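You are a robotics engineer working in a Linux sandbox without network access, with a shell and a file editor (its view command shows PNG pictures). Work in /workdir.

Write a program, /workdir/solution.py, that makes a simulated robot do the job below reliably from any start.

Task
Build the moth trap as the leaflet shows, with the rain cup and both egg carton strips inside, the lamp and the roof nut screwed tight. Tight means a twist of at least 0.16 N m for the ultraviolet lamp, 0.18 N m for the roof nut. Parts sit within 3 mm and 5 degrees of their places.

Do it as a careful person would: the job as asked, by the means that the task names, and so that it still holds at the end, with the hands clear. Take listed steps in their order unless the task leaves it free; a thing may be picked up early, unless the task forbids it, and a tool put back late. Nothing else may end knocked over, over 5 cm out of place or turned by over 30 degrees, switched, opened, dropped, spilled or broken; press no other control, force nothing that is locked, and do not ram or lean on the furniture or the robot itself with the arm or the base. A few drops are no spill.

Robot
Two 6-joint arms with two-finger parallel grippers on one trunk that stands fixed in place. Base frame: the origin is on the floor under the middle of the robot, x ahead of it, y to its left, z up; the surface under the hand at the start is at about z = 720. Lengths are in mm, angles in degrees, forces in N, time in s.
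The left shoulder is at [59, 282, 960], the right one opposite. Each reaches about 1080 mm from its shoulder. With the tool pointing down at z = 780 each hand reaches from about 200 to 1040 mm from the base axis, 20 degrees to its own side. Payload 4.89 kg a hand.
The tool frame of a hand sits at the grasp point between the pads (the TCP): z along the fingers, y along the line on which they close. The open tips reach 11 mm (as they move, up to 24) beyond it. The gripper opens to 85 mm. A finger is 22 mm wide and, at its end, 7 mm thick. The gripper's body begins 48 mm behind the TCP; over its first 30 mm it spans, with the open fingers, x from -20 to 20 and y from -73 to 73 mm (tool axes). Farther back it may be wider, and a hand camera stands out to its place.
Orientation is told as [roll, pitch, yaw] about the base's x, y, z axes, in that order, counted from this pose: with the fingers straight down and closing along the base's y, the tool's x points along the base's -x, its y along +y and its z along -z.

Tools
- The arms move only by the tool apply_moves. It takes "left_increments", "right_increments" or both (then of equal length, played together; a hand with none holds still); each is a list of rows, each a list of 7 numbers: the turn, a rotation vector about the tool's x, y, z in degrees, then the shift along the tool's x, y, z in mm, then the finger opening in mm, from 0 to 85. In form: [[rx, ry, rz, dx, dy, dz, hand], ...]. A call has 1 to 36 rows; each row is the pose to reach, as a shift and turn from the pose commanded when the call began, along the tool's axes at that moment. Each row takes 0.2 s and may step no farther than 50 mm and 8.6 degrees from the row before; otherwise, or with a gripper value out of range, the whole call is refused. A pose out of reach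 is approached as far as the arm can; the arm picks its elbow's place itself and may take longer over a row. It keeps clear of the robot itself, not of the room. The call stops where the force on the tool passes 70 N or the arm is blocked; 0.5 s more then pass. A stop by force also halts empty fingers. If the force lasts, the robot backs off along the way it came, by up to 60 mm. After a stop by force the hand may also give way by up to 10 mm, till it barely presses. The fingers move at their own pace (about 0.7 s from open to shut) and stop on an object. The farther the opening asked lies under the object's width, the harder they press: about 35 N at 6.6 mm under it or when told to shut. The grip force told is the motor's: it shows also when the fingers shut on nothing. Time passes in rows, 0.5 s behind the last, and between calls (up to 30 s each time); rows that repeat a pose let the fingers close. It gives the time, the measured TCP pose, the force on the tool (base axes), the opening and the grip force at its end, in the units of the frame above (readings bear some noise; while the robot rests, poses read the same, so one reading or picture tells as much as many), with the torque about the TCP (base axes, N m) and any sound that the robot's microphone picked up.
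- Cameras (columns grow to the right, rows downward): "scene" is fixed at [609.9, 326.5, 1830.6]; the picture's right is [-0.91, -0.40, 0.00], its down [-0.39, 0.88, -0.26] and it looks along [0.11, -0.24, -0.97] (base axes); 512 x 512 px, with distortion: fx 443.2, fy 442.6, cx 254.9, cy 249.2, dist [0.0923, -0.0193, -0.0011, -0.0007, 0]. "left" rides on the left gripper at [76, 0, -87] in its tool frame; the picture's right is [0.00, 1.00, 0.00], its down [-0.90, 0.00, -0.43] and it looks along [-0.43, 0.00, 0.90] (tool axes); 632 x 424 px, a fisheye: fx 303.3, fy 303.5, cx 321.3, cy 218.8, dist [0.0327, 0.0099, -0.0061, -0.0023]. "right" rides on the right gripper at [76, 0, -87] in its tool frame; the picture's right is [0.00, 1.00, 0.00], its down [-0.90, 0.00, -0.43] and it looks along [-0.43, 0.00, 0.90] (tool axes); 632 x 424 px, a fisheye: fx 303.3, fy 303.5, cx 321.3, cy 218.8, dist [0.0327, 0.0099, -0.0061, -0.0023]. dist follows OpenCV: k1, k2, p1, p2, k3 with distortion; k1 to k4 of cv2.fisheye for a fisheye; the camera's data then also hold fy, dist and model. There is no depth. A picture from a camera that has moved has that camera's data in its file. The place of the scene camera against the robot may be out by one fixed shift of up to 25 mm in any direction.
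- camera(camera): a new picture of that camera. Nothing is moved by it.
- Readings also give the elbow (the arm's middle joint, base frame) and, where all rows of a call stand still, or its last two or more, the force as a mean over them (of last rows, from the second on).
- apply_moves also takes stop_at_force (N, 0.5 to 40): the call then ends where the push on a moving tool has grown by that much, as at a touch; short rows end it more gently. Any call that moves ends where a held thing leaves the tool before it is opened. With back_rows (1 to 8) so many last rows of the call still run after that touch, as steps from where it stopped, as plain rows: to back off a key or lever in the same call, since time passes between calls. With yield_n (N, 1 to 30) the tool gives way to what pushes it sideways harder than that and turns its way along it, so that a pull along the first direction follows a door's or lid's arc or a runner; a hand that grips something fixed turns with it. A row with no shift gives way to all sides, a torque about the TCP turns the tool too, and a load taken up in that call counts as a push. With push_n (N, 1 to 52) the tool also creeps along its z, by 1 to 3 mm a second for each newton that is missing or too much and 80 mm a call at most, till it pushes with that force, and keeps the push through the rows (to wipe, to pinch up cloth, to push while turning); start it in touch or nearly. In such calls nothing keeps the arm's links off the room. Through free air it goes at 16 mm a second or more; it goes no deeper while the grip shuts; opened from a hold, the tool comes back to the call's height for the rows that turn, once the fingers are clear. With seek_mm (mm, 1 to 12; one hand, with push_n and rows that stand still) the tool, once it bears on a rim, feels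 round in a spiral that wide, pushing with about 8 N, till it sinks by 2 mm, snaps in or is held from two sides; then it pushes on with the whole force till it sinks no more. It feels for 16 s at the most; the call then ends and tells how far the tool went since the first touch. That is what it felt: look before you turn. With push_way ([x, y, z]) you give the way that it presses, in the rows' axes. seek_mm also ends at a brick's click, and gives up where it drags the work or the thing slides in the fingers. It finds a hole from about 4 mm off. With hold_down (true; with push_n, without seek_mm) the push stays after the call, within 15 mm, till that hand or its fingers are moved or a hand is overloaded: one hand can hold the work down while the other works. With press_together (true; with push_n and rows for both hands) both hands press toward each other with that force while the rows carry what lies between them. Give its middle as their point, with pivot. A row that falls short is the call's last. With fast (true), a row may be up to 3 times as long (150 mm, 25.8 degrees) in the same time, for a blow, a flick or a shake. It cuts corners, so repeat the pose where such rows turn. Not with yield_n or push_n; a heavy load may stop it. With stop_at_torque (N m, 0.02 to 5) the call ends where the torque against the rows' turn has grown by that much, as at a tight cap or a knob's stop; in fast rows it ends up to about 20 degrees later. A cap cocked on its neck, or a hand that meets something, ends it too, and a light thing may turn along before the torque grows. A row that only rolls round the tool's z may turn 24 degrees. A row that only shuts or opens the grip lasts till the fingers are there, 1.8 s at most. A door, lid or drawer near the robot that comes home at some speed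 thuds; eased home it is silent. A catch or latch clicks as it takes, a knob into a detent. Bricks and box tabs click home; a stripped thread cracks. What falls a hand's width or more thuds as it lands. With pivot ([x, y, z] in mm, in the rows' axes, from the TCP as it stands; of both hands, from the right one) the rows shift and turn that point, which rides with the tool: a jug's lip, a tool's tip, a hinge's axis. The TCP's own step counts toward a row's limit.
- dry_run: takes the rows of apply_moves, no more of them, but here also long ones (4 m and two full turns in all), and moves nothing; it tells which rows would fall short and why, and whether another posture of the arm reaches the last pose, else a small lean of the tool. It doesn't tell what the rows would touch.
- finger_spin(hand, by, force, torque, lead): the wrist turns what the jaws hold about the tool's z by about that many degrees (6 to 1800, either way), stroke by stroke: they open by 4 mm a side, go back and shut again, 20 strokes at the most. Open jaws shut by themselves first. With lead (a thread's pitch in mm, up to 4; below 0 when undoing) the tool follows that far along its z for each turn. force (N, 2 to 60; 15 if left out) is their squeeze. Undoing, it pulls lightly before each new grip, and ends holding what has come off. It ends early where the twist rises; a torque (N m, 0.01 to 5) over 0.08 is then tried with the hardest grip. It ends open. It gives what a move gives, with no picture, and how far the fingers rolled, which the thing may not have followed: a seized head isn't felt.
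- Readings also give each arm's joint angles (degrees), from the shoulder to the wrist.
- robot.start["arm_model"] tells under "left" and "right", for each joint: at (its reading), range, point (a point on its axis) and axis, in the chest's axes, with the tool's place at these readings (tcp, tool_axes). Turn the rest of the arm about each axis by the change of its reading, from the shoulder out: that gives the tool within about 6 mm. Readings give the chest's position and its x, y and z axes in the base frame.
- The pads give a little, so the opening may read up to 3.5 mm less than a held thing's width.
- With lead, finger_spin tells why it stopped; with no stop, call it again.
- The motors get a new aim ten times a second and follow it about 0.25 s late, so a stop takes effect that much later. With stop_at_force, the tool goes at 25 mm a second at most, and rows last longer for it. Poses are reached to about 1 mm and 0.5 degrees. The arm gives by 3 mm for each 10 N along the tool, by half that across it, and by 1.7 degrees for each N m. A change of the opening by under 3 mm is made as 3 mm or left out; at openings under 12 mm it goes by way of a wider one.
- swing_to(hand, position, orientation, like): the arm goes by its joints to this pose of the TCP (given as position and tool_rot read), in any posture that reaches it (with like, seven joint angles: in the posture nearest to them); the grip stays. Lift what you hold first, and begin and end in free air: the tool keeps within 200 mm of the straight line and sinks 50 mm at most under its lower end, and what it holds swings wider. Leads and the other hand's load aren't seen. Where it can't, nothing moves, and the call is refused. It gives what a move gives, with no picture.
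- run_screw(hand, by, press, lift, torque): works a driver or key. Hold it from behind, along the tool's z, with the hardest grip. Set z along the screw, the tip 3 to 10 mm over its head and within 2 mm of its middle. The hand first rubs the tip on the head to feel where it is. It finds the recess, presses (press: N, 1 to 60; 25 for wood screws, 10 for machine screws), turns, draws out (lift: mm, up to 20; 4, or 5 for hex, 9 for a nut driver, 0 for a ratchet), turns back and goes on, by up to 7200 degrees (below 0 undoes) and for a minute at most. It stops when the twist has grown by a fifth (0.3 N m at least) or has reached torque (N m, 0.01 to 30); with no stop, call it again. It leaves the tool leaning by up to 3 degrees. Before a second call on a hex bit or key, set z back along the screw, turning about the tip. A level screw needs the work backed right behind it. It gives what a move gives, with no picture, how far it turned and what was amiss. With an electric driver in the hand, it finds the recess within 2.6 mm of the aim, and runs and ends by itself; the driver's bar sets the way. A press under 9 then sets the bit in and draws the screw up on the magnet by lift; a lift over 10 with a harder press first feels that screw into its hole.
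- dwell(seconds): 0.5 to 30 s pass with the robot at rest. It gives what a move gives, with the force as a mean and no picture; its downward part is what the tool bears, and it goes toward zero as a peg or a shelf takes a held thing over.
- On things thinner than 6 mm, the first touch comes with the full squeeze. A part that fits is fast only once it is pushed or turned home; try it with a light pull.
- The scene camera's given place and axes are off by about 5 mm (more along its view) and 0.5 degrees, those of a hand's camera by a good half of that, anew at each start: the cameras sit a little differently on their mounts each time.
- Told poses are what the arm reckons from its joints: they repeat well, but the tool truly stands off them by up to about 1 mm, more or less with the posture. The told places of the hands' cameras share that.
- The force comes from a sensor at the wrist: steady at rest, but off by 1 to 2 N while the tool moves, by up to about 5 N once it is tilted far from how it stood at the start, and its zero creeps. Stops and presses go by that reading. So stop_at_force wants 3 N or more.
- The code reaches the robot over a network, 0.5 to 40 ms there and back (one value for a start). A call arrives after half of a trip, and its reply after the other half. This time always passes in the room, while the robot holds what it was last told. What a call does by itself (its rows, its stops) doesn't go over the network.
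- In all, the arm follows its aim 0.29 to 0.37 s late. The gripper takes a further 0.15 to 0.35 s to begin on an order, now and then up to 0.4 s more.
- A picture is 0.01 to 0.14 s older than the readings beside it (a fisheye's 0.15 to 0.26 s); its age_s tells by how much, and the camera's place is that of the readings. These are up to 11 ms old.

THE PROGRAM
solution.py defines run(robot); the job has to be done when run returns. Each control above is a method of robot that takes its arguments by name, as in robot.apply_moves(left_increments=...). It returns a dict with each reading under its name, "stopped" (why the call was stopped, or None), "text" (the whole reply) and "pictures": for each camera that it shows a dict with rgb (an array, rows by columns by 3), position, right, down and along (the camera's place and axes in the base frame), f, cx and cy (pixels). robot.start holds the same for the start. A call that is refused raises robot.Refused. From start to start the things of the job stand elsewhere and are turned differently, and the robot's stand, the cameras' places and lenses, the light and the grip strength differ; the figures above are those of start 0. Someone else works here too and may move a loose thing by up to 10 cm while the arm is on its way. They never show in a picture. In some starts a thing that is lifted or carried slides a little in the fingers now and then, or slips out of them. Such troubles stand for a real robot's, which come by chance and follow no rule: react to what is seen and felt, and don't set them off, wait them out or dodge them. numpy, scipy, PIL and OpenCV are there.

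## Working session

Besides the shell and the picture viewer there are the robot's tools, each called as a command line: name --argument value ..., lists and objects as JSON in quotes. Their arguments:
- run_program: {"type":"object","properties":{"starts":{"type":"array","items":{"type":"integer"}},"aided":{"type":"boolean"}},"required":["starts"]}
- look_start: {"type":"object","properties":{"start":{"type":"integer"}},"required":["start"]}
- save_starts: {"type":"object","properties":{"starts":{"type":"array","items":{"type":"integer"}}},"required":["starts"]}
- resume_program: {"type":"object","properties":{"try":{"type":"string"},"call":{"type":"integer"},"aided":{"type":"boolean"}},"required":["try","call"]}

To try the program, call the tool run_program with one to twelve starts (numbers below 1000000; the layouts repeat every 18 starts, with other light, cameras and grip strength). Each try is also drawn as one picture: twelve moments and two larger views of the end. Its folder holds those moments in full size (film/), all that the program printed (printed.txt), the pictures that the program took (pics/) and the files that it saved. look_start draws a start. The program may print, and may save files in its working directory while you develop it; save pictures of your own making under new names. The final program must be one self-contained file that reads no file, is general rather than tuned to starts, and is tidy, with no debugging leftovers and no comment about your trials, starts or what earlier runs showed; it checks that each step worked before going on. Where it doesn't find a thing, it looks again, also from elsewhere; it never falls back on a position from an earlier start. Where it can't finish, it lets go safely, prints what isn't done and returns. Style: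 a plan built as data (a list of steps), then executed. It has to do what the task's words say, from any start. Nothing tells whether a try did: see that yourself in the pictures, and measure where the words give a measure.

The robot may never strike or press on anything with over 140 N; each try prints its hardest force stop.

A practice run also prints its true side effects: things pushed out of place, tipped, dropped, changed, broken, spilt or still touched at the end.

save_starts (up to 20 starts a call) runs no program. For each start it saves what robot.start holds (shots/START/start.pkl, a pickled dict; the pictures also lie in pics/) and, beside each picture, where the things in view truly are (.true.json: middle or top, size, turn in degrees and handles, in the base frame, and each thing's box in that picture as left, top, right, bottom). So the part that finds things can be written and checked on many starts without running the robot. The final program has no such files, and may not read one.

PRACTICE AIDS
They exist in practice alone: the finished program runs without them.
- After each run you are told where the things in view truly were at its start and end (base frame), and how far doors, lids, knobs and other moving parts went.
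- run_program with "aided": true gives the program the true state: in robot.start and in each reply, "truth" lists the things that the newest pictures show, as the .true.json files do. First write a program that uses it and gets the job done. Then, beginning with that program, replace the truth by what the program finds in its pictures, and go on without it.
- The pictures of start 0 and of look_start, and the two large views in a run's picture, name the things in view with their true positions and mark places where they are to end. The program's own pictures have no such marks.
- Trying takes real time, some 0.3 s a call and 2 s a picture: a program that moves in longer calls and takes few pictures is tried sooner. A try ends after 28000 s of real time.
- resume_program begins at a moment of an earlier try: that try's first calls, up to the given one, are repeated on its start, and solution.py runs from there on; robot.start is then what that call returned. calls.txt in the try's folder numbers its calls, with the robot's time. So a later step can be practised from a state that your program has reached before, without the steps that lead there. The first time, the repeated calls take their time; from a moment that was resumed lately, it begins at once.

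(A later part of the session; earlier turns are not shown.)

```bash
cd /workdir && ls && cat mk.sh dev_hooks.py dev_tail.py x1.py && cat src/p1_geometry.py
```

```text
__pycache__
best_lens.pkl
body.py
dev.py
dev_hooks.py
dev_tail.py
lg.sh
lib0.py
lib1.py
m2.py
m3.py
m4.py
m5.py
meas.py
mk.sh
mont.py
pics
runs
sf.py
sh.py
shots
sm.sh
solution.py
src
start0
t1.py
t2.py
t3.py
tune.py
v
vis.py
x1.py
x2.py
z1.py
z2.py
z3.py
z4.py
z5.py
z6.py
z7.py
z8.py
#!/bin/bash
cd /workdir; cat src/p*.py dev_hooks.py ${1:-/dev/null} dev_tail.py > solution.py; python -m py_compile solution.py


# ================================================================ development only
import pickle, time, os, sys
np.set_printoptions(precision=2, suppress=True, linewidth=200)
LOG = open('log.txt', 'w'); CALLS = [0]
def log(*a):
    print(*a, file=LOG); LOG.flush()
_call = Hand.call
def _logged(self, control, **kw):
    CALLS[0] += 1
    short = {k: (f'{len(v)}r {np.round(v[-1], 1).tolist()}' if k.endswith('increments') else v) for k, v in kw.items()}
    r = _call(self, control, **kw)
    std = ('time_s', 'left_', 'right_', 'chest')
    extra = [l for l in r['text'].split('\n') if l and not l.startswith(std) and 'joints allow' not in l]
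    log(f'#{CALLS[0]} t{r["time_s"]:.0f} {control[:6]} {short} -> p{self.pose[:3,3]} rot{np.array(r[self.side+"_tool_rot"])} F{self.force} T{self.torque} gap{self.gap} gf{r[self.side+"_finger_force"]}', '; '.join(extra))
    self.reply = {k: v for k, v in r.items() if k != 'pictures'}
    return r
Hand.call = _logged
_vinit = View.__init__
def _view(self, picture, lens, tool, gap):
    _vinit(self, picture, lens, tool, gap); self.picture = picture
View.__init__ = _view
def _looked(self):
    CALLS[0] += 1
    r = self.robot.camera(camera=self.side); self.truth = r.get('truth')
    v = View(r['pictures'][self.side], self.lens, self.pose, self.gap); v.name = f'{CALLS[0]:03d}{self.side[0]}'
    pickle.dump(dict(truth=self.truth, picture=v.picture, tool=self.pose, gap=self.gap, side=self.side, error=self.lens.error, mount=self.lens.mount, table_colour=self.lens.table_colour), open(v.name + '.pkl', 'wb'))
    log(f'#{CALLS[0]} look {v.name}')
    return v
Hand.look = _looked

_fit = fit
def fit(views, shape, guess, freedom=STANDING, span=8, others=()):
    f = _fit(views, shape, guess, freedom, span, others)
    who = sys._getframe(1).f_code.co_name
    if len(views) <= 2 and who not in ('<genexpr>', '<listcomp>', 'look', 'detect'):
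        log(f'     fit {who[:6]}{len(views)} {shape.name.split()[-1]} s{f.support:.2f}/{f.count} at {f.pose[:3,3].round(1)} yaw {yaw_of(f.pose):.1f} d{six_of(inverse(guess) @ f.pose).round(1)}')
        FITS.append((views[-1].name, shape.name, f.pose)); pickle.dump(FITS, open('fits.pkl', 'wb'))
    return f
_blook = Bench.look
def _blooked(self, hand):
    g = hand.grasp; v = _blook(self, hand)
    if hand.load and g is not hand.grasp: log('! slid', six_of(inverse(g) @ hand.grasp)[:3])
    return v
Bench.look = _blooked
_lower = lower
def lower(hand, home, force):
    r = _lower(hand, home, force); log('   left', force, six_of(inverse(home) @ hand.load.pose).round(1), 'F', hand.force, 'T', hand.torque, bool(hand.stopped)); return r
def tell(hand, *names):
    log('! truth', [(t['name'].split()[-1], t['centre'], t['yaw'], t['tilt']) for t in hand.truth or [] if any(t['name'].endswith(n) for n in names)])
FITS = []
SHAPES = {s.name: s for s in (TUB, LID, STRIP, CUP, NUT, ROOF, LAMP, VANE, RACK)}
def save(b, name):
    st = dict(calls=CALLS[0], table=b.table, room=b.table_room, parts=[(p.shape.name, p.pose, p.fitted) for p in b.parts],
              hands=[(h.lens.error, h.lens.table_colour, h.lens.mount, h.opening, b.parts.index(h.load) if h.load else None, (h.grasp, h.grasp_seen)) for h in b.hands])
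    pickle.dump(st, open(f'state_{CALLS[0]}.pkl', 'wb')); log('=====', name, 'state', CALLS[0])
def restore(b, path):
    st = pickle.load(open(path, 'rb')); b.table, b.table_room = st['table'], st['room']; CALLS[0] = st['calls']
    b.parts = [Part(SHAPES[n], p, f) for n, p, f in st['parts']]
    for h, (e, c, m, o, l, g) in zip(b.hands, st['hands']):
        h.lens.error, h.lens.table_colour, h.lens.mounts, h.opening, h.load, (h.grasp, h.grasp_seen) = e, c, [m] * 20, o, None if l is None else b.parts[l], g
_print = print
def print(*a):
    _print(*a); log('!', *a)

_run = run
def run(robot):
    import traceback
    try: _run(robot)
    except Exception: log(traceback.format_exc()); print('CRASH', traceback.format_exc()[-300:])

def trace(hand, home, start, top=30):
    out = []
    for z in np.arange(start, -14, -1.5):
        hand.play([shift(z=z) @ home @ inverse(hand.grasp)] * 2)
        out.append((round(float(hand.load.pose[2, 3] - home[2, 3]), 1), round(float(hand.force[2]))))
        if hand.force[2] > top or hand.stopped: break
    log('! trace', str(out).replace(', ', ':').replace('):(', ' '))

def ready(b, seat):
    h = next((h for h in b.hands if h.load), None) or fetch(b, seat)
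    return h, line_up(b, h, seat)

def plain(b, seat):
    h, home = ready(b, seat); part = h.load
    hold_at(h, shift(z=seat.entry + 6) @ home); hold_at(h, shift(z=seat.entry + 4) @ home); log('!', seat.shape.name, six_of(inverse(home) @ part.pose))
    trace(h, home, seat.entry + 3, seat.press); let_go(h); part.pose, part.fitted = home, True; h.look(); tell(h, seat.shape.name, 'tub'); save(b, seat.shape.name)

def screwed(b, seat):
    h, home = ready(b, seat); part = h.load
    hold_at(h, shift(z=seat.entry + 3) @ home); lower(h, home, 6); h.look(); tell(h, seat.shape.name, 'lid', 'tub'); save(b, 'down')
    log(h.posture(h.pose))
    for k in range(4):
        h.play([h.pose @ turn(z=a) for a in (8, 16, 24, 24)], push_n=6)
    h.look(); tell(h, seat.shape.name, 'tub')
    h.load = None
    for k in range(6):
        r = h.call('finger_spin', hand=h.side, by=360, force=20, torque=0.25, lead=3 if seat.shape is LAMP else 1.5)
        h.look(); tell(h, seat.shape.name, 'tub')
    h.load = part; let_go(h); part.pose, part.fitted = home, True; save(b, 'in')

def make_plan():
    return [('survey', Bench.survey), ('tub', draw_tub_near), ('s', save, 'tub'),
            ('lid', plain, Seat(LID, TUB, shift(z=47), 20, 45, 210, 30)),
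            ('lamp', screwed, Seat(LAMP, LID, shift(z=44), 12, 45)),
            *[('vane', plain, Seat(VANE, LID, turn(z=a) @ shift(50.5, 0, 32), 13, 45, 0, 25)) for a in (0, 90, 180, 270)],
            ('roof', plain, Seat(ROOF, LAMP, shift(z=92), 30, 45, 110, 15)),
            ('nut', screwed, Seat(NUT, ROOF, shift(z=20), 10, 35))]
"""Builds the moth trap of the leaflet with two arms and their hand cameras.

The parts are found by colour and measured by fitting their edges in the pictures.  The
job is a list of steps (see make_plan); each step is checked, and tried again if it failed.
Lengths are in mm, angles in degrees, forces in N; poses are 4 x 4 matrices in the base frame.
"""
import math
from dataclasses import dataclass, field
from typing import Callable, Optional

import cv2
import numpy as np
from scipy.ndimage import gaussian_filter1d
from scipy.spatial.transform import Rotation


class Trouble(Exception):
    """Something did not go as it should; the step may be tried again."""


# ---------------------------------------------------------------- poses

TOOL_DOWN = np.diag([-1.0, 1.0, -1.0, 1.0])


def shift(x=0.0, y=0.0, z=0.0):
    pose = np.eye(4)
    pose[:3, 3] = x, y, z
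    return pose


def turn(x=0.0, y=0.0, z=0.0):
    """The turn by a rotation vector."""
    pose = np.eye(4)
    pose[:3, :3] = Rotation.from_rotvec([x, y, z], degrees=True).as_matrix()
    return pose


def nudge(six):
    return shift(*six[:3]) @ turn(*six[3:])


def six_of(pose):
    return np.r_[pose[:3, 3], Rotation.from_matrix(pose[:3, :3]).as_rotvec(degrees=True)]


def inverse(pose):
    back = np.eye(4)
    back[:3, :3] = pose[:3, :3].T
    back[:3, 3] = -pose[:3, :3].T @ pose[:3, 3]
    return back


def carried(pose, points):
    return points @ pose[:3, :3].T + pose[:3, 3]


def upright(x, y, z, yaw):
    return shift(x, y, z) @ turn(z=yaw)


def tool_pose(x, y, z, yaw, lean=0.0):
    """Fingers down and the camera looking towards yaw; lean tips the fingers that way too."""
    return upright(x, y, z, yaw) @ turn(y=-lean) @ TOOL_DOWN


def yaw_of(pose):
    """Heading of a part's x axis or of a tool, read from the y axis."""
    return math.degrees(math.atan2(-pose[0, 1], pose[1, 1]))


def tilt_of(pose):
    return math.degrees(math.acos(min(1.0, abs(pose[2, 2]))))


def wrap(angle, period=360.0):
    return (angle + period / 2) % period - period / 2


def apart(a, b):
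    """Level distance between two poses."""
    return math.hypot(*(a[:2, 3] - b[:2, 3]))


# ---------------------------------------------------------------- shapes of the parts

# An edge sample is a row: point, tangent, outward direction, cue.  A cue tells how the
# inside differs from the outside, as weights on log RGB of which any one may hold.
ANY, DARK, GREY, GREEN, YELLOW, RED, PURPLE = range(7)
_LIGHT, _COOL = np.full(3, 0.2), np.array([-1.0, 0.0, 1.0])
CUES = np.array([[_LIGHT, -_LIGHT, _COOL / 2, -_COOL / 2],
                 [-_LIGHT * 2] * 4,
                 [_COOL, _COOL, _LIGHT, _LIGHT],
                 [[-1, 1, 0]] * 4,
                 [[0.5, 0.5, -1]] * 4,
                 [[1, -1, 0]] * 4,
                 [[0, -1, 1]] * 4])


def segment(a, b, outward, cue, spacing=3.5):
    a, b = np.array(a, float), np.array(b, float)
    length = np.linalg.norm(b - a)
    count = max(2, round(length / spacing))
    along = (np.arange(count)[:, None] + 0.5) / count
    return np.c_[a + along * (b - a), np.tile(np.r_[(b - a) / length, outward, cue], (count, 1))]


def circle(radius, z, cue):
    angle = np.linspace(0, 2 * np.pi, int(14 + 1.3 * radius), endpoint=False)
    c, s, zero = np.cos(angle), np.sin(angle), 0 * angle
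    return np.c_[radius * c, radius * s, zero + z, -s, c, zero, c, s, zero, zero + cue]


def drum_sides(radius, z0, z1, eye, cue):
    """The two straight outlines of an upright cylinder."""
    distance = math.hypot(eye[0], eye[1])
    if distance < 1.6 * radius:
        return np.zeros((0, 10))
    middle, half = math.atan2(eye[1], eye[0]), math.acos(radius / distance)
    normals = [np.array([math.cos(a), math.sin(a), 0]) for a in (middle - half, middle + half)]
    return np.vstack([segment(radius * n + [0, 0, z0], radius * n + [0, 0, z1], n, cue, 2.5) for n in normals])


def drum_outline(radius, z0, z1, eye, cue):
    """The whole outline of an upright cylinder."""
    top, foot = circle(radius, z1, cue), circle(radius, z0, cue)
    facing = top[:, 6:8] @ eye[:2] > radius
    return np.vstack([top[facing != (eye[2] > z1)], foot[facing != (eye[2] < z0)],
                      drum_sides(radius, z0 + 1, z1 - 1, eye, cue) if z1 - z0 > 5 else top[:0]])


def block_outline(box, eye, cue, trim, foot=True):
    """The outline of a box (x0, x1, y0, y1, z0, z1), without the last bit at the corners."""
    span = np.reshape(box, (3, 2)).astype(float)
    facing = np.c_[eye < span[:, 0], eye > span[:, 1]]
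    edges = [np.zeros((0, 10))]
    for axis, u, v in ((0, 1, 2), (1, 0, 2), (2, 0, 1)):
        for i, j in ((0, 0), (0, 1), (1, 0), (1, 1)):
            if facing[u, i] == facing[v, j] or span[axis, 1] - span[axis, 0] < 3 * trim:
                continue
            if v == 2 and j == 0 and not foot:
                continue
            ends, outward = np.zeros((2, 3)), np.zeros(3)
            ends[:, axis], ends[:, u], ends[:, v] = span[axis] + [trim, -trim], span[u, i], span[v, j]
            outward[u], outward[v] = 2 * i - 1, 2 * j - 1
            edges.append(segment(*ends, outward, cue))
    return np.vstack(edges)


def repeated(edges_of, eye, angles):
    """The edges of one sector of a part, turned to each of the angles."""
    out = []
    for angle in angles:
        spin = turn(z=angle)[:3, :3]
        edges = np.vstack(edges_of(spin.T @ eye))
        out.append(np.c_[(edges[:, :9].reshape(-1, 3) @ spin.T).reshape(-1, 9), edges[:, 9]])
    return np.vstack(out)


def tub_edges(eye):
    return block_outline((-89.6, 89.6, -89.6, 89.6, 0, 74), eye, GREEN, 7)


def fence_edges(eye):
    def half(_):
        long_sides = [segment((s * 16, y, 8), (s * 52, y, 8), (0, 1, 0), ANY) for s in (-1, 1) for y in (29.5, 70.5)]
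        return long_sides + [segment((s * 57.5, 35, 8), (s * 57.5, 65, 8), (s, 0, 0), ANY) for s in (-1, 1)]
    return repeated(half, eye, (0, 180))


def lid_edges(eye):
    def quarter(e):
        edges = []
        for s in (-1, 1):
            edges.append(segment((78.7, s * 9, 30.3), (78.7, s * 75, 30.3), (-1, 0, 0), DARK, 4.5))
            if e[0] < 88:
                edges.append(segment((91, s * 9, 30.3), (91, s * 87, 30.3), (1, 0, 0), DARK, 6))
            if s * e[1] < 5:
                edges.append(segment((32, s * 5.4, 45), (70, s * 5.4, 45), (0, s, 0), DARK))
            elif s * e[1] > 9:
                edges.append(segment((32, s * 5.4, 21.3), (55, s * 5.4, 21.3), (0, s, 0), DARK))
        return edges
    hub = circle(16, 56, DARK)
    return np.vstack([repeated(quarter, eye, (0, 90, 180, 270)), hub[hub[:, 6:8] @ eye[:2] < 16],
                      circle(6.9, 56, DARK)])


def strip_edges(eye):
    def half(e):
        edges = [segment((-50, 17.8, 10.3), (50, 17.8, 10.3), (0, 1, 0), ANY, 5)] if e[1] > 18 else [np.zeros((0, 10))]
        for x in (-36, 0, 36):
            if e[1] < 8:
                edges.append(segment((x - 7, 8.5, 38.5), (x + 7, 8.5, 38.5), (0, 1, 1), ANY, 2))
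            if e[0] < x + 28:
                edges.append(segment((x + 8.8, -7, 38.5), (x + 8.8, 7, 38.5), (1, 0, 1), ANY, 2.5))
            for s in (-1, 1):
                if e[1] > 15 and s * x <= 0:
                    top, neck, foot = [(x + s * u, v, z) for u, v, z in ((9, 8.8, 37), (11.5, 11.5, 24.4), (16.8, 16.7, 10.3))]
                    edges += [segment(top, neck, (s, 0, 0), ANY), segment(neck, foot, (s, 0, 0), ANY)]
        return edges
    return np.vstack([block_outline((-55, 55, -17.8, 17.8, 0, 10.3), eye, GREY, 3.5), repeated(half, eye, (0, 180))])


def cup_edges(eye):
    return np.vstack([drum_outline(17.9, 18, 34, eye, YELLOW), circle(14, 34, DARK), drum_sides(11.9, 2, 15, eye, YELLOW)])


def nut_edges(eye):
    return np.vstack([drum_outline(13.8, 6, 16, eye, RED), circle(3.2, 16, DARK)])


def roof_edges(eye):
    return np.vstack([drum_outline(80, 0, 3, eye, GREY), circle(17, 20, ANY), drum_sides(17, 6, 18, eye, ANY),
                      circle(3.2, 20, DARK)])


def lamp_edges(eye):
    return np.vstack([drum_sides(12.2, 30, 76, eye, PURPLE), circle(13.9, 92, ANY), circle(13.9, 78.5, ANY),
                      drum_sides(13.9, 80, 91, eye, ANY), circle(12.2, 27.7, ANY), drum_sides(13.9, 14, 26, eye, ANY),
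                      drum_sides(2.8, 96, 119, eye, ANY)])


def vane_edges(eye):
    return block_outline((-28.5, 28.5, -1.55, 1.55, 0, 96), eye, GREY, 4, foot=False)


def row_edges(eye):
    """The four vanes as they stand in their rack."""
    return np.vstack([vane_edges(eye - [0, y, 0]) + np.r_[0, y, np.zeros(8)] for y in ROW_SPACING])


def pad_edges(_):
    """The pads of the open gripper, in the tool frame."""
    edges = []
    for s in (-1, 1):
        edges += [segment((-10.7, s * 42.55, -20), (-10.7, s * 42.55, 2), (-1, 0, 0), DARK, 1.8),
                  segment((-7, s * 42.55, 10.08), (8, s * 42.55, 10.08), (0, 0, 1), DARK, 1.4),
                  segment((11, s * 43, 6.85), (11, s * 48, 6.85), (0, 0, 1), ANY, 0.6),
                  segment((11, s * 49.17, -3), (11, s * 49.17, 5.5), (0, s, 0), ANY, 1.2),
                  segment((11, s * 44.13, -25), (11, s * 44.13, 5), (0, -s, 0), ANY, 2.6),
                  segment((11, s * 44.3, -27.12), (11, s * 48.3, -27.12), (0, 0, -1), ANY, 0.7)]
    return np.vstack(edges)


@dataclass
class Grip:
    """How a kind of part is held."""
    width: float                # of the part between the pads
    opening: float              # of the fingers before and after
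    squeeze: float              # how far under the width they are sent
    tips: float                 # height of the finger tips on the part
    yaws: tuple = tuple(range(0, 360, 15))
    offsets: tuple = (0,)       # of the fingers from the part's middle, along the line on which they close


@dataclass(eq=False)
class Shape:
    """A kind of part.  Its frame lies in the middle of its foot, with z up."""
    name: str
    edges: Optional[Callable]
    solids: list                # boxes (x0, x1, y0, y1, z0, z1) and cylinders (radius, z0, z1)
    half: tuple = (0, 0)        # half its length and width; one number: its radius
    height: float = 0
    period: float = 0           # the turn after which it looks the same; 0: round
    colour: str = 'grey'
    levels: tuple = ()          # heights at which that colour fills its outline
    stands: float = 0           # how far over the table its foot is at first
    grip: Optional[Grip] = None


def mirrored(*boxes):
    return [b for x0, x1, y0, y1, z0, z1 in boxes for b in (
        (x0, x1, y0, y1, z0, z1), (-x1, -x0, y0, y1, z0, z1), (y0, y1, x0, x1, z0, z1), (y0, y1, -x1, -x0, z0, z1))]


TUB = Shape('tub', tub_edges, mirrored((86, 89, -89, 89, 0, 73.5)), (90, 90), 74, 90, 'green', (4, 72), 0,
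            Grip(4, 26, 4, 46, (0, 90, 180, 270), (-88, 88)))
LID = Shape('funnel lid', lid_edges,
            [(15.6, 21, 55.6), (-84, 84, -84, 84, 12, 13)] + mirrored((20, 85, -5, 5, 22, 44.6), (80, 90.4, -90.4, 90.4, 27.5, 29.8)),
            (91, 91), 56, 90, 'grey', (28,), 0, Grip(32, 52, 8, 46, (0, 90, 180, 270)))
STRIP = Shape('egg carton strip', strip_edges,
              [(-54, 54, -17, 17, 0.5, 7.5)] + [(x - w, x + w, -w, w, 0, z) for x in (-36, 0, 36) for w, z in ((7.8, 38), (10.5, 24), (12, 14))],
              (55, 18), 40, 180, 'grey', (8,), 0, Grip(22.3, 26, 22.3, 30, (90, 270)))
CUP = Shape('rain cup', cup_edges, [(17.3, 18.5, 33.5)], (18,), 34, 0, 'yellow', (20, 33), 0, Grip(36, 54, 3, 16))
NUT = Shape('roof nut', nut_edges, [(13.3, 6.5, 15.5)], (14,), 16, 0, 'red', (7, 15), 0, Grip(28, 46, 8, 4.5))
ROOF = Shape('rain roof', roof_edges, [(79.4, 0.3, 2.6), (16.5, 2, 19.6)], (80,), 20, 0, 'grey', (2,), 0,
             Grip(34, 54, 7, 5))
LAMP = Shape('ultraviolet lamp', lamp_edges, [(13.4, 12.5, 27.3), (11.7, 27, 79), (13.4, 79, 91.6), (2.3, 91, 122)],
             (14,), 122, 0, 'purple', (36, 62), 12, Grip(28, 46, 8, 70))
VANE = Shape('vane', vane_edges, [(-28, 28, -1.2, 1.2, 0, 95.5)], (28.5, 1.5), 96, 180, 'grey', (26, 88), 6,
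             Grip(3, 22, 3, 66, (0, 180)))
ROW_SPACING = (-63, -21, 21, 63)
ROW = Shape('row of vanes', row_edges, [(-28, 28, y - 1.2, y + 1.2, 0, 95.5) for y in ROW_SPACING], (28.5, 64.5), 96, 180,
            'grey', (26, 88), 6)
RACK = Shape('vane rack', None, [(-35, 35, -137, 137, 0, 17)], (36, 138), 18)     # wide enough for a lamp at either end
FENCES = Shape('fences', fence_edges, TUB.solids)
OPEN_TUB = Shape('open tub', lambda eye: np.vstack([tub_edges(eye), fence_edges(eye)]), TUB.solids)
PADS = Shape('finger pads', pad_edges, [])


@dataclass(eq=False)
class Part:
    shape: Shape
    pose: np.ndarray
    fitted: bool = False        # it sits in its place in the trap

    @property
    def top(self):
        return self.pose[2, 3] + self.shape.height


def level_distance(half, points):
    """How far points lie outside a rectangle or circle about the origin; below 0 inside."""
    if len(half) == 1:
        return np.hypot(points[..., 0], points[..., 1]) - half[0]
    beyond = np.abs(points[..., :2]) - half
    return np.linalg.norm(np.maximum(beyond, 0), axis=-1) + np.minimum(beyond.max(-1), 0)


def lattice(*spans, spacing):
    axes = [np.linspace(low, high, 1 + math.ceil((high - low) / spacing)) for low, high in spans]
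    return np.stack(np.meshgrid(*axes, indexing='ij'), -1).reshape(-1, len(spans))


def footprint(shape, pose):
    """Points that cover the patch of table under a part."""
    length, width = shape.half[0], shape.half[-1]
    points = lattice((-length, length), (-width, width), (0, 0), spacing=12)
    if len(shape.half) == 1:
        points *= (length / np.maximum(np.linalg.norm(points, axis=1), length))[:, None]
    return carried(pose, points)


def room_around(points, parts):
    """The least level distance by which points that come down from above miss these parts."""
    room = 100.0
    for part in parts:
        local = carried(inverse(part.pose), points)
        for solid in part.shape.solids:
            low = local[local[:, 2] < solid[-1] + 4]
            if len(low):
                span = np.reshape(solid[:4], (2, 2)) if len(solid) == 6 else np.array([[-solid[0], solid[0]]])
                room = min(room, level_distance(np.diff(span)[:, 0] / 2, low[:, :2] - span.mean(1)).min())
    return room


def tip_reach(gap):
    """How far the finger tips reach beyond the TCP at this opening."""
    sine = 0.649 - (85 - gap) / 114.3
    return 10.5 + 57.15 * (math.sqrt(1 - sine * sine) - 0.761)


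def gripper_solids(gap):
    half, tip = gap / 2, tip_reach(gap)
    solids = [(-22, 22, -78, 78, -120, -45)]
    for x, inner, outer, z0, z1 in ((12, half - 1, half + 13, tip - 40, tip + 1), (20, half - 6, 78, -60, tip - 36)):
        solids += [(-x, x, inner, outer, z0, z1), (-x, x, -outer, -inner, z0, z1)]
    return solids


def gripper_points(gap):
    """Points on the undersides of fingers, knuckles, body and camera, in the tool frame."""
    half, tip = gap / 2, tip_reach(gap)
    fingers = np.vstack([lattice((-11, 11), (half, half + 8), (tip, tip), spacing=6),
                         lattice((-11, 11), (half + 14, half + 14), (-10, -10), spacing=8),
                         lattice((-20, 20), (half, half + 32), (-20, -20), spacing=10)])
    return np.vstack([fingers, fingers * [1, -1, 1], lattice((-20, 20), (-73, 73), (-48, -48), spacing=14),
                      lattice((-48, 104), (-46, 46), (-66, -66), spacing=14)])


def hidden(eye, points, pose, solids):
    """Which of the points these solids hide from the eye."""
    back = inverse(pose)
    eye = carried(back, eye)
    way = carried(back, points) - eye
    way[np.abs(way) < 1e-9] = 1e-9
    end = 1 - 0.6 / np.linalg.norm(way, axis=1)
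    covered = np.zeros(len(points), bool)
    for solid in solids:
        if len(solid) == 6:
            t0, t1 = (np.array(solid[0::2]) - eye) / way, (np.array(solid[1::2]) - eye) / way
            enter, leave = np.minimum(t0, t1).max(1), np.maximum(t0, t1).min(1)
        else:
            radius, z0, z1 = solid
            a, b = (way[:, :2] ** 2).sum(1), way[:, :2] @ eye[:2]
            root = np.sqrt(np.maximum(b * b - a * (eye[:2] @ eye[:2] - radius ** 2), 0))
            t0, t1 = (z0 - eye[2]) / way[:, 2], (z1 - eye[2]) / way[:, 2]
            enter = np.maximum((-b - root) / a, np.minimum(t0, t1))
            leave = np.minimum((-b + root) / a, np.maximum(t0, t1))
        covered |= (enter < leave) & (leave > 0) & (enter < end)
    return covered
```

```bash
cd /workdir && cat src/p2_vision.py src/p3_hand.py
```

```text
# ---------------------------------------------------------------- seeing

TABLE_GUESS = 720.0
FIELD = (450, 1200, -700, 800)      # the stretch of the base frame that is searched: x0, x1, y0, y1
CELL = 2.5                          # mm a pixel in the maps of the table
# How far a pose may deviate in a fit: along x, y and z, and about them.
MOUNTING = np.array([3, 3, 3, 0.25, 0.25, 0.25])        # a camera from its told place
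POSTURE = np.array([0.3, 0.3, 0.3, 0.03, 0.03, 0.03])   # a tool from its told pose
STANDING = np.array([30, 30, 0.1, 0.05, 0.05, 30])      # a part on a known level
UPRIGHT = np.array([30, 30, 0.6, 0.02, 0.02, 30])       # one that is seen from two sides, which tell its level
SLID = np.array([0.02, 0.02, 8, 0.02, 0.02, 0.02])      # one that may have slid down between the pads
LOOSE = np.array([6, 6, 6, 6, 6, 6.0])                  # one that may sit askew


class Lens:
    """What is known about a hand's camera: how it truly sits, and how the table looks in it."""

    def __init__(self):
        self.error = np.zeros(6)
        self.table_colour = None
        self.mounts = []

    @property
    def mount(self):
        """The told pose of the camera in the tool frame, as a mean over all pictures."""
        return self.mounts[0] @ nudge(np.mean([six_of(inverse(self.mounts[0]) @ m) for m in self.mounts], axis=0))


class View:
    """A picture from a hand's camera."""

    def __init__(self, picture, lens, tool, gap):
        self.rgb = np.asarray(picture['rgb'], np.float32)
        self.focal = np.array([picture['f'], picture['fy']])
        self.centre = np.array([picture['cx'], picture['cy']])
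        self.dist, self.lens, self.gap = picture['dist'], lens, gap
        told = shift(*picture['position'])
        told[:3, :3] = Rotation.from_matrix(np.c_[picture['right'], picture['down'], picture['along']]).as_matrix()
        lens.mounts.append(inverse(tool) @ told)
        self.tool = tool @ nudge(six_of(inverse(tool) @ told @ inverse(lens.mount)) / 2)
        self.told = self.tool @ lens.mount
        self.held = None            # the part that the hand held, as it was then
        self._classes = None

    @property
    def pose(self):
        return self.told @ nudge(self.lens.error)

    def pixels(self, local):
        """Where points, given in the camera's frame, lie in the picture."""
        radius = np.hypot(local[:, 0], local[:, 1]) + 1e-12
        angle = np.arctan2(radius, local[:, 2])
        bent = angle * np.polyval(np.r_[self.dist[::-1], 1], np.minimum(angle, 1.3) ** 2)
        return local[:, :2] * (bent / radius)[:, None] * self.focal + self.centre

    def project(self, points):
        return self.pixels(carried(inverse(self.pose), points))

    def shows(self, points, gripper=True):
        """Which points lie in the picture, clear of the gripper and its load."""
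        uv = self.project(points)
        inside = (uv > 6).all(1) & (uv < np.array(self.rgb.shape[1::-1]) - 7).all(1)
        inside &= np.linalg.norm((uv - self.centre) / self.focal, axis=1) < 1.05
        if gripper:
            inside &= ~hidden(self.pose[:3, 3], points, self.tool, gripper_solids(self.gap))
        if self.held:
            inside &= ~hidden(self.pose[:3, 3], points, self.held.pose, self.held.shape.solids)
        return inside

    def tones(self):
        """Warmth and greenness of each pixel."""
        log = np.log(cv2.GaussianBlur(self.rgb, (0, 0), 1.0) + 4)
        return np.dstack([log[..., 0] - log[..., 2], log[..., 1] - (log[..., 0] + log[..., 2]) / 2])

    def colour(self, name):
        """A mask of the pixels that have this colour, judged against the table's."""
        if self._classes is None:
            warm, green = np.moveaxis(self.tones() - self.lens.table_colour, 2, 0)
            self._classes = {
                'wood': (np.abs(warm) < 0.14) & (np.abs(green) < 0.06),
                'grey': (warm < -0.11) & (np.abs(green + 0.03) < 0.08),
                'green': (warm < -0.1) & (green > 0.07),
                'yellow': (warm > 0.3) & (green > 0.1),
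                'red': (warm > 0.1) & (green < -0.16),
                'purple': (warm < -0.2) & (green < -0.16)}
        return self._classes[name].astype(np.float32)

    def from_above(self, z, area, colour):
        """Two maps of the level z (rows along x, columns along y): what is in view, and what has the colour."""
        step = 4 * CELL
        x, y = np.arange(area[0] + step / 2, area[1], step), np.arange(area[2] + step / 2, area[3], step)
        points = np.c_[np.repeat(x, len(y)), np.tile(y, len(x)), np.full(len(x) * len(y), z)]
        coarse = np.c_[self.project(points), self.shows(points)].reshape(len(x), len(y), 3).astype(np.float32)
        u, v, seen = cv2.split(cv2.resize(coarse, None, fx=4, fy=4, interpolation=cv2.INTER_LINEAR))
        seen = (seen > 0.9).astype(np.float32)
        return seen, seen * cv2.remap(self.colour(colour), u, v, cv2.INTER_LINEAR)

    def edges_near(self, edges, pose, span):
        """For each edge sample: the best picture edge within span pixels, its normal and its strength."""
        points = carried(pose, edges[:, :3])
        uv = self.project(points)
        tangent = self.project(points + 0.1 * edges[:, 3:6] @ pose[:3, :3].T) - uv
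        tangent /= np.linalg.norm(tangent, axis=1, keepdims=True) + 1e-12
        normal = np.c_[-tangent[:, 1], tangent[:, 0]]
        outward = self.project(points + 0.1 * edges[:, 6:9] @ pose[:3, :3].T) - uv
        normal *= np.where((outward * normal).sum(1) < 0, -1, 1)[:, None]
        steps = np.arange(-span - 3, span + 3.01, 0.5)
        profile = 0
        for side in (-1.5, -0.5, 0.5, 1.5):
            at = (uv[:, None] + steps[None, :, None] * normal[:, None] + side * tangent[:, None]).astype(np.float32)
            profile = profile + cv2.remap(self.rgb, at[..., 0], at[..., 1], cv2.INTER_LINEAR) / 4
        slope = np.linalg.norm(gaussian_filter1d(profile, 1.4, axis=1, order=1), axis=2)
        log_slope = gaussian_filter1d(np.log(profile + 12), 1.4, axis=1, order=1)
        strength = np.einsum('nsc,nkc->nsk', -log_slope, CUES[edges[:, 9].astype(int)]).max(2)
        peak = (slope >= np.roll(slope, 1, 1)) & (slope >= np.roll(slope, -1, 1)) & (np.abs(steps) <= span)
        strength = np.where(peak, strength, 0)
        rows = np.arange(len(edges))
        best = (np.sqrt(np.maximum(strength, 0)) * np.exp(-0.7 * (steps / span) ** 2)).argmax(1).clip(1, len(steps) - 2)
        before, top, after = slope[rows, best - 1], slope[rows, best], slope[rows, best + 1]
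        offset = steps[best] + (0.25 * (before - after) / np.minimum(before - 2 * top + after, -1e-6)).clip(-0.3, 0.3)
        return uv + offset[:, None] * normal, normal, strength[rows, best]


@dataclass
class Match:
    """The edge samples of one part that were paired with edges in one picture."""
    view: View
    points: np.ndarray
    found: np.ndarray
    normals: np.ndarray
    expected: int

    def misses(self, pose):
        """Pixels by which the samples miss their edges, for this pose of the part in the camera's frame."""
        return ((self.view.pixels(carried(pose, self.points)) - self.found) * self.normals).sum(1)

    def slopes(self, pose_at):
        """Misses, and how they change with the six numbers that pose_at takes."""
        base = self.misses(pose_at(np.zeros(6)))
        return base, np.stack([(self.misses(pose_at(0.01 * e)) - base) / 0.01 for e in np.eye(6)], 1)


def match(view, shape, pose, span, others=()):
    """Pairs the edges of a part, as far as they are in view, with those in the picture."""
    eye = view.pose[:3, 3]
    edges = shape.edges(carried(inverse(pose), eye))
    points = carried(pose, edges[:, :3])
    seen = view.shows(points, shape is not PADS) & ~hidden(eye, points, pose, shape.solids)
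    for other in others:
        if seen.any():
            seen &= ~hidden(eye, points, other.pose, other.shape.solids)
    edges = edges[seen]
    if not len(edges):
        return Match(view, edges[:, :3], edges[:, :2], edges[:, :2], 0)
    found, normals, strength = view.edges_near(edges, pose, span)
    clear = strength > 0.006
    return Match(view, edges[clear, :3], found[clear], normals[clear], len(edges))


def robust_step(misses, slopes, scale, prior, offset, trust=1.0):
    """One Gauss-Newton step that discounts outliers."""
    step = np.zeros(len(prior))
    for _ in range(6):
        weight = trust / (1 + ((misses + slopes @ step) / scale) ** 2) ** 2
        information = slopes.T @ (slopes * weight[:, None]) + np.diag(prior ** -2.0)
        step = -np.linalg.solve(information, slopes.T @ (weight * misses) + offset / prior ** 2)
    return step


@dataclass
class Fit:
    pose: np.ndarray
    expected: int               # edge samples in view
    count: int                  # those of them that were found where they belong

    @property
    def support(self):
        return self.count / max(1, self.expected)

    @property
    def good(self):
        return self.support > 0.55 and self.count >= 16

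    @property
    def score(self):
        return self.support * math.sqrt(self.count)


def fit(views, shape, guess, freedom=STANDING, span=8, others=()):
    """The pose near the guess at which the part's edges lie on those in the pictures."""
    offset = np.zeros(6)
    for width in [w for w in (24, 16, 12, 8, 8, 5, 5, 3.5) if w <= span] + [2.5, 2.5]:
        matches = [match(view, shape, guess @ nudge(offset), width, others) for view in views]
        terms = [m.slopes(lambda d, m=m: inverse(m.view.pose) @ guess @ nudge(offset + d)) for m in matches]
        misses, slopes = np.concatenate([t[0] for t in terms]), np.vstack([t[1] for t in terms])
        step = robust_step(misses, slopes, width / 2, freedom, offset)
        offset = offset + step
    return Fit(guess @ nudge(offset), sum(m.expected for m in matches), int((np.abs(misses + slopes @ step) < 1.0).sum()))


def outline_mask(shape, yaw, margin, size):
    """The part's outline from above, widened by a margin, on a map of size by size pixels."""
    x, y = (np.indices((size, size)) - size // 2) * CELL
    return (level_distance(shape.half, np.dstack([x, y]) @ turn(z=yaw)[:2, :2]) <= margin).astype(np.float32)


def candidates(views, shape, z, area, count, others):
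    """Upright poses with the foot at z where the colours suggest such a part, best first."""
    x, y = np.arange(area[0] + CELL / 2, area[1], CELL), np.arange(area[2] + CELL / 2, area[3], CELL)
    weights, filled = 0, 0
    for view in views:
        seen, coloured = np.min([view.from_above(z + level, area, shape.colour) for level in shape.levels], axis=0)
        eye = view.pose[:3, 3]
        weight = ((1 + ((x[:, None] - eye[0]) ** 2 + (y - eye[1]) ** 2) / (eye[2] - z) ** 2) ** -2).astype(np.float32)
        weights, filled = weights + weight * seen, filled + weight * coloured
    filled = filled / np.maximum(weights, 1e-9)
    empty = (weights > 0) - filled
    size = 2 * int((np.linalg.norm(shape.half) + 24) / CELL) + 1
    yaws = np.arange(0, shape.period, 6.0) if shape.period else [0.0]
    scores = []
    for yaw in yaws:
        core = outline_mask(shape, yaw, 1.0, size)
        ring = outline_mask(shape, yaw, 18, size) - outline_mask(shape, yaw, 6, size)
        inside, around = [cv2.filter2D(m, -1, k / k.sum(), borderType=cv2.BORDER_CONSTANT)
                          for m, k in ((filled, core), (empty, ring))]
        scores.append(inside * around ** 3)
    best, which = np.max(scores, 0), np.argmax(scores, 0)
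    for other in others:
        if not other.fitted:
            best[np.hypot(x[:, None] - other.pose[0, 3], y - other.pose[1, 3]) < max(other.shape.half[-1], 16) + 6] = 0
    poses = []
    while len(poses) < count and best.max() > 0.06:
        i, j = np.unravel_index(best.argmax(), best.shape)
        poses.append(upright(x[i], y[j], z, yaws[which[i, j]]))
        best[np.hypot(x[:, None] - x[i], y - y[j]) < max(22, 0.8 * max(shape.half))] = 0
    return poses


def share_in_view(view, shape, pose):
    return view.shows(carried(pose, shape.edges(carried(inverse(pose), view.pose[:3, 3]))[:, :3])).mean()


def best_views(views, shape, pose, count):
    """Those views that show the part whole and from near."""
    return sorted(views, key=lambda v: -share_in_view(v, shape, pose) ** 2 / np.linalg.norm((v.pose - pose)[:3, 3]))[:count]


def detect(views, shape, z, area=FIELD, count=1, others=()):
    """Fits of up to count such parts that stand with their feet at z, best first."""
    fits = []
    for guess in candidates(views, shape, z, area, 2 * count + 2, others):
        chosen = best_views(views, shape, guess, 3)
        tries = [fit(chosen, shape, guess @ shift(*offset), STANDING, 8, others) for offset in ((0, 0), (-7, 0), (7, 0), (0, -7), (0, 7))]
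        found = max(tries, key=lambda f: f.support)
        if found.good and apart(found.pose, guess) < 18 and max(share_in_view(v, shape, guess) for v in chosen) > 0.6:
            fits.append(found)
    kept = []
    for found in sorted(fits, key=lambda f: -f.score):
        if all(apart(found.pose, k.pose) > 25 for k in kept):
            kept.append(found)
    return kept[:count]


def learn_table_colour(views):
    """The commonest warm tone at the table's level is the table's."""
    x, y = np.meshgrid(np.arange(620, 1050, 8.0), np.arange(-450, 550, 8.0))
    points = np.c_[x.ravel(), y.ravel(), np.full(x.size, TABLE_GUESS)]
    tones = []
    for view in views:
        u, v = view.project(points)[view.shows(points)].round().astype(int).T
        tones.append(view.tones()[v, u])
    tones = np.vstack(tones)
    tone = np.median(tones[tones[:, 0] > np.percentile(tones[:, 0], 35)], axis=0)
    views[0].lens.table_colour = np.median(tones[np.abs(tones[:, 0] - tone[0]) < 0.06], axis=0)


def find_pads(views):
    """A first measure of how one hand's camera sits, from where it shows the open finger pads."""
    lens, prior = views[0].lens, MOUNTING * [1, 1, 1, 0.1, 0.1, 0.1]
    tries = []
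    for start in ((0, 0, 0), (0, -4, 0), (0, 4, 0), (-4, 0, 0), (4, 0, 0), (0, 0, -6), (0, 0, 6)):
        lens.error = np.r_[start, 0, 0, 0].astype(float)
        for width in (16, 12, 8, 5, 3.5, 2.5):
            terms = [match(view, PADS, view.tool, width).slopes(
                lambda d, view=view: inverse(view.told @ nudge(lens.error + d)) @ view.tool) for view in views]
            misses, slopes = np.concatenate([t[0] for t in terms]), np.vstack([t[1] for t in terms])
            lens.error = lens.error + robust_step(misses, slopes, width / 2, prior, lens.error)
        tries.append(((np.abs(misses) < 0.7).sum(), lens.error))
    lens.error = max(tries, key=lambda t: t[0])[1]


def calibrate(views, parts, table):
    """Works out how one hand's camera sits, from its finger pads and from parts that it saw from
    several sides.  Gives the height of the table."""
    lens = views[0].lens
    feet = [upright(*p.pose[:2, 3], table + p.shape.stands, yaw_of(p.pose)) for p in parts]
    prior = np.r_[MOUNTING, np.tile(POSTURE, len(views)), np.tile(STANDING, len(parts)), 3]
    state = np.zeros(len(prior))
    blocks = state[:-1].reshape(-1, 6)      # the camera, each view's posture, each part; then the table
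    blocks[0] = lens.error
    for width in (5, 3.5, 2.5, 2, 2):
        rows = []
        for i, view in enumerate(views, 1):
            pads = match(view, PADS, view.tool, width)
            miss, slope = pads.slopes(lambda d: inverse(view.told @ nudge(blocks[0] + d)) @ view.tool)
            rows.append(np.c_[miss, np.ones(len(miss)), slope, np.zeros((len(miss), len(state) - 6))])
            for j, (part, foot) in enumerate(zip(parts, feet), 1 + len(views)):
                def seen(camera=0.0, posture=0.0, place=0.0):
                    eye = view.tool @ nudge(blocks[i] + posture) @ inverse(view.tool) @ view.told @ nudge(blocks[0] + camera)
                    return inverse(eye) @ shift(z=state[-1]) @ foot @ nudge(blocks[j] + place)
                pairs = match(view, part.shape, view.pose @ seen(), width, [p for p in parts if p is not part])
                if len(pairs.points) >= 12:
                    slope = np.zeros((len(pairs.points), len(blocks), 6))
                    for k, name in ((0, 'camera'), (i, 'posture'), (j, 'place')):
                        miss, slope[:, k] = pairs.slopes(lambda d: seen(**{name: d}))
                    rows.append(np.c_[miss, np.full(len(miss), 0.3), slope.reshape(len(miss), -1), slope[:, j, 2]])
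        rows = np.vstack(rows)
        state += robust_step(rows[:, 0], rows[:, 2:], width / 2, prior, state, rows[:, 1])
        lens.error = blocks[0].copy()
    return table + state[-1]


# ---------------------------------------------------------------- moving

MOST_STRETCH, MOST_ROLL = 808, 165  # what is asked at most of an arm's two long links, and of its wrist
MOST_ROWS = 36


class Hand:
    """One arm with its gripper and camera."""

    def __init__(self, robot, side):
        self.robot, self.side = robot, side
        self.sign = 1 if side == 'left' else -1
        self.shoulder = np.array([60.0, 420.0 * self.sign, 960.0])     # on the axis of its first joint
        self.lens = Lens()
        self.load = None            # the part that it holds
        self.grasp = None           # that part's pose in the tool frame
        self.grasp_seen = None      # and the pose that its edges show there
        self.dropped = None         # a part that it lost and that has not been looked for
        self.opening = 85.0         # the opening last asked for
        self.read(robot.start)

    def read(self, reply):
        roll, pitch, yaw = reply[self.side + '_tool_rot']
        self.pose = upright(*reply[self.side + '_position'], yaw) @ turn(y=pitch) @ turn(x=roll) @ TOOL_DOWN
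        self.gap = reply[self.side + '_finger_gap']
        self.grip_force = reply[self.side + '_finger_force']
        self.force = np.array(reply[self.side + '_force'])
        self.torque = np.array(reply[self.side + '_torque'])
        self.stopped = reply.get('stopped')
        if self.load:
            self.load.pose = self.pose @ self.grasp

    def call(self, control, **arguments):
        try:
            reply = getattr(self.robot, control)(**arguments)
        except self.robot.Refused as refusal:
            raise Trouble(f'the robot refused {control}: {refusal}') from refusal
        self.read(reply)
        if self.load and (self.grip_force < 4 or self.gap < 0.4 * self.load.shape.grip.width):
            self.dropped, self.load = self.load, None
            raise Trouble(f'the {self.dropped.shape.name} slipped out of the fingers')
        return reply

    def posture(self, pose):
        """How far the arm is stretched and the wrist is rolled at this pose of the tool."""
        along = pose[:3, 2]
        wrist = pose[:3, 3] - 242 * along - self.shoulder
        heading = math.atan2(wrist[1], wrist[0]) + self.sign * math.asin(min(1, 138 / math.hypot(*wrist[:2])))
        sideways = np.array([-math.sin(heading), math.cos(heading), 0])
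        ahead = np.cross(along, sideways)
        ahead /= np.linalg.norm(ahead)
        roll = math.atan2(np.cross(ahead, pose[:3, 0]) @ along, -ahead @ pose[:3, 0])
        return np.linalg.norm(wrist + 138 * self.sign * sideways - 100 * ahead), math.degrees(roll)

    def reaches(self, pose, spare=0):
        stretch, roll = self.posture(pose)
        return stretch <= MOST_STRETCH - spare and abs(roll) <= MOST_ROLL - spare

    def drawn_in(self, pose):
        """The pose, shifted level towards the shoulder as far as the arm needs."""
        way = (self.shoulder - pose[:3, 3]) * [1, 1, 0]
        for _ in range(100):
            if self.posture(pose)[0] <= MOST_STRETCH:
                break
            pose = shift(*(4 * way / np.linalg.norm(way))) @ pose
        return pose

    def path(self, target, step):
        """Poses on the straight way to the target, turning the way round that the wrist allows."""
        start = self.pose
        swing = yaw_of(target) - yaw_of(start)
        swing += 360 * round((self.posture(target)[1] - self.posture(start)[1] - swing) / 360)
        lean, way = six_of(inverse(start) @ turn(z=-swing) @ target)[3:], target[:3, 3] - start[:3, 3]
        count = max(1, math.ceil(np.linalg.norm(way) / step), math.ceil((abs(swing) + np.linalg.norm(lean)) / 8))
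        poses = []
        for share in np.arange(1, count + 1) / count:
            poses.append(turn(z=share * swing) @ start @ turn(*(share * lean)))
            poses[-1][:3, 3] = start[:3, 3] + share * way
        return poses

    def play(self, poses, **options):
        """Runs through the poses in one call."""
        steps = [six_of(inverse(self.pose) @ pose) for pose in poses]
        rows = [[*map(float, step[3:]), *map(float, step[:3]), float(self.opening)] for step in steps]
        return self.call('apply_moves', **{self.side + '_increments': rows}, **options)

    def move(self, target, step=45.0, **options):
        """Goes straight to the target; tells whether it went all the way."""
        for _ in range(8):
            poses = self.path(target, step)
            self.play((poses + [target])[:MOST_ROWS], **options)
            if self.stopped or len(poses) < MOST_ROWS:
                break
        return not self.stopped

    def go(self, target, step=45.0, **options):
        """Goes straight to the target, which must lie in free air."""
        if not self.move(target, step, **options):
            raise Trouble(f'the {self.side} arm was stopped: {self.stopped}')
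        if np.linalg.norm((self.pose - target)[:3, 3]) > 6:
            raise Trouble(f'the {self.side} arm fell short of its aim')

    def rise(self, height, step=30.0):
        self.go(self.drawn_in(shift(z=height) @ self.pose), step)

    def set_opening(self, opening):
        self.opening = opening
        self.play([self.pose] * 2)

    def look(self):
        picture = self.robot.camera(camera=self.side)['pictures'][self.side]
        return View(picture, self.lens, self.pose, self.gap)
```

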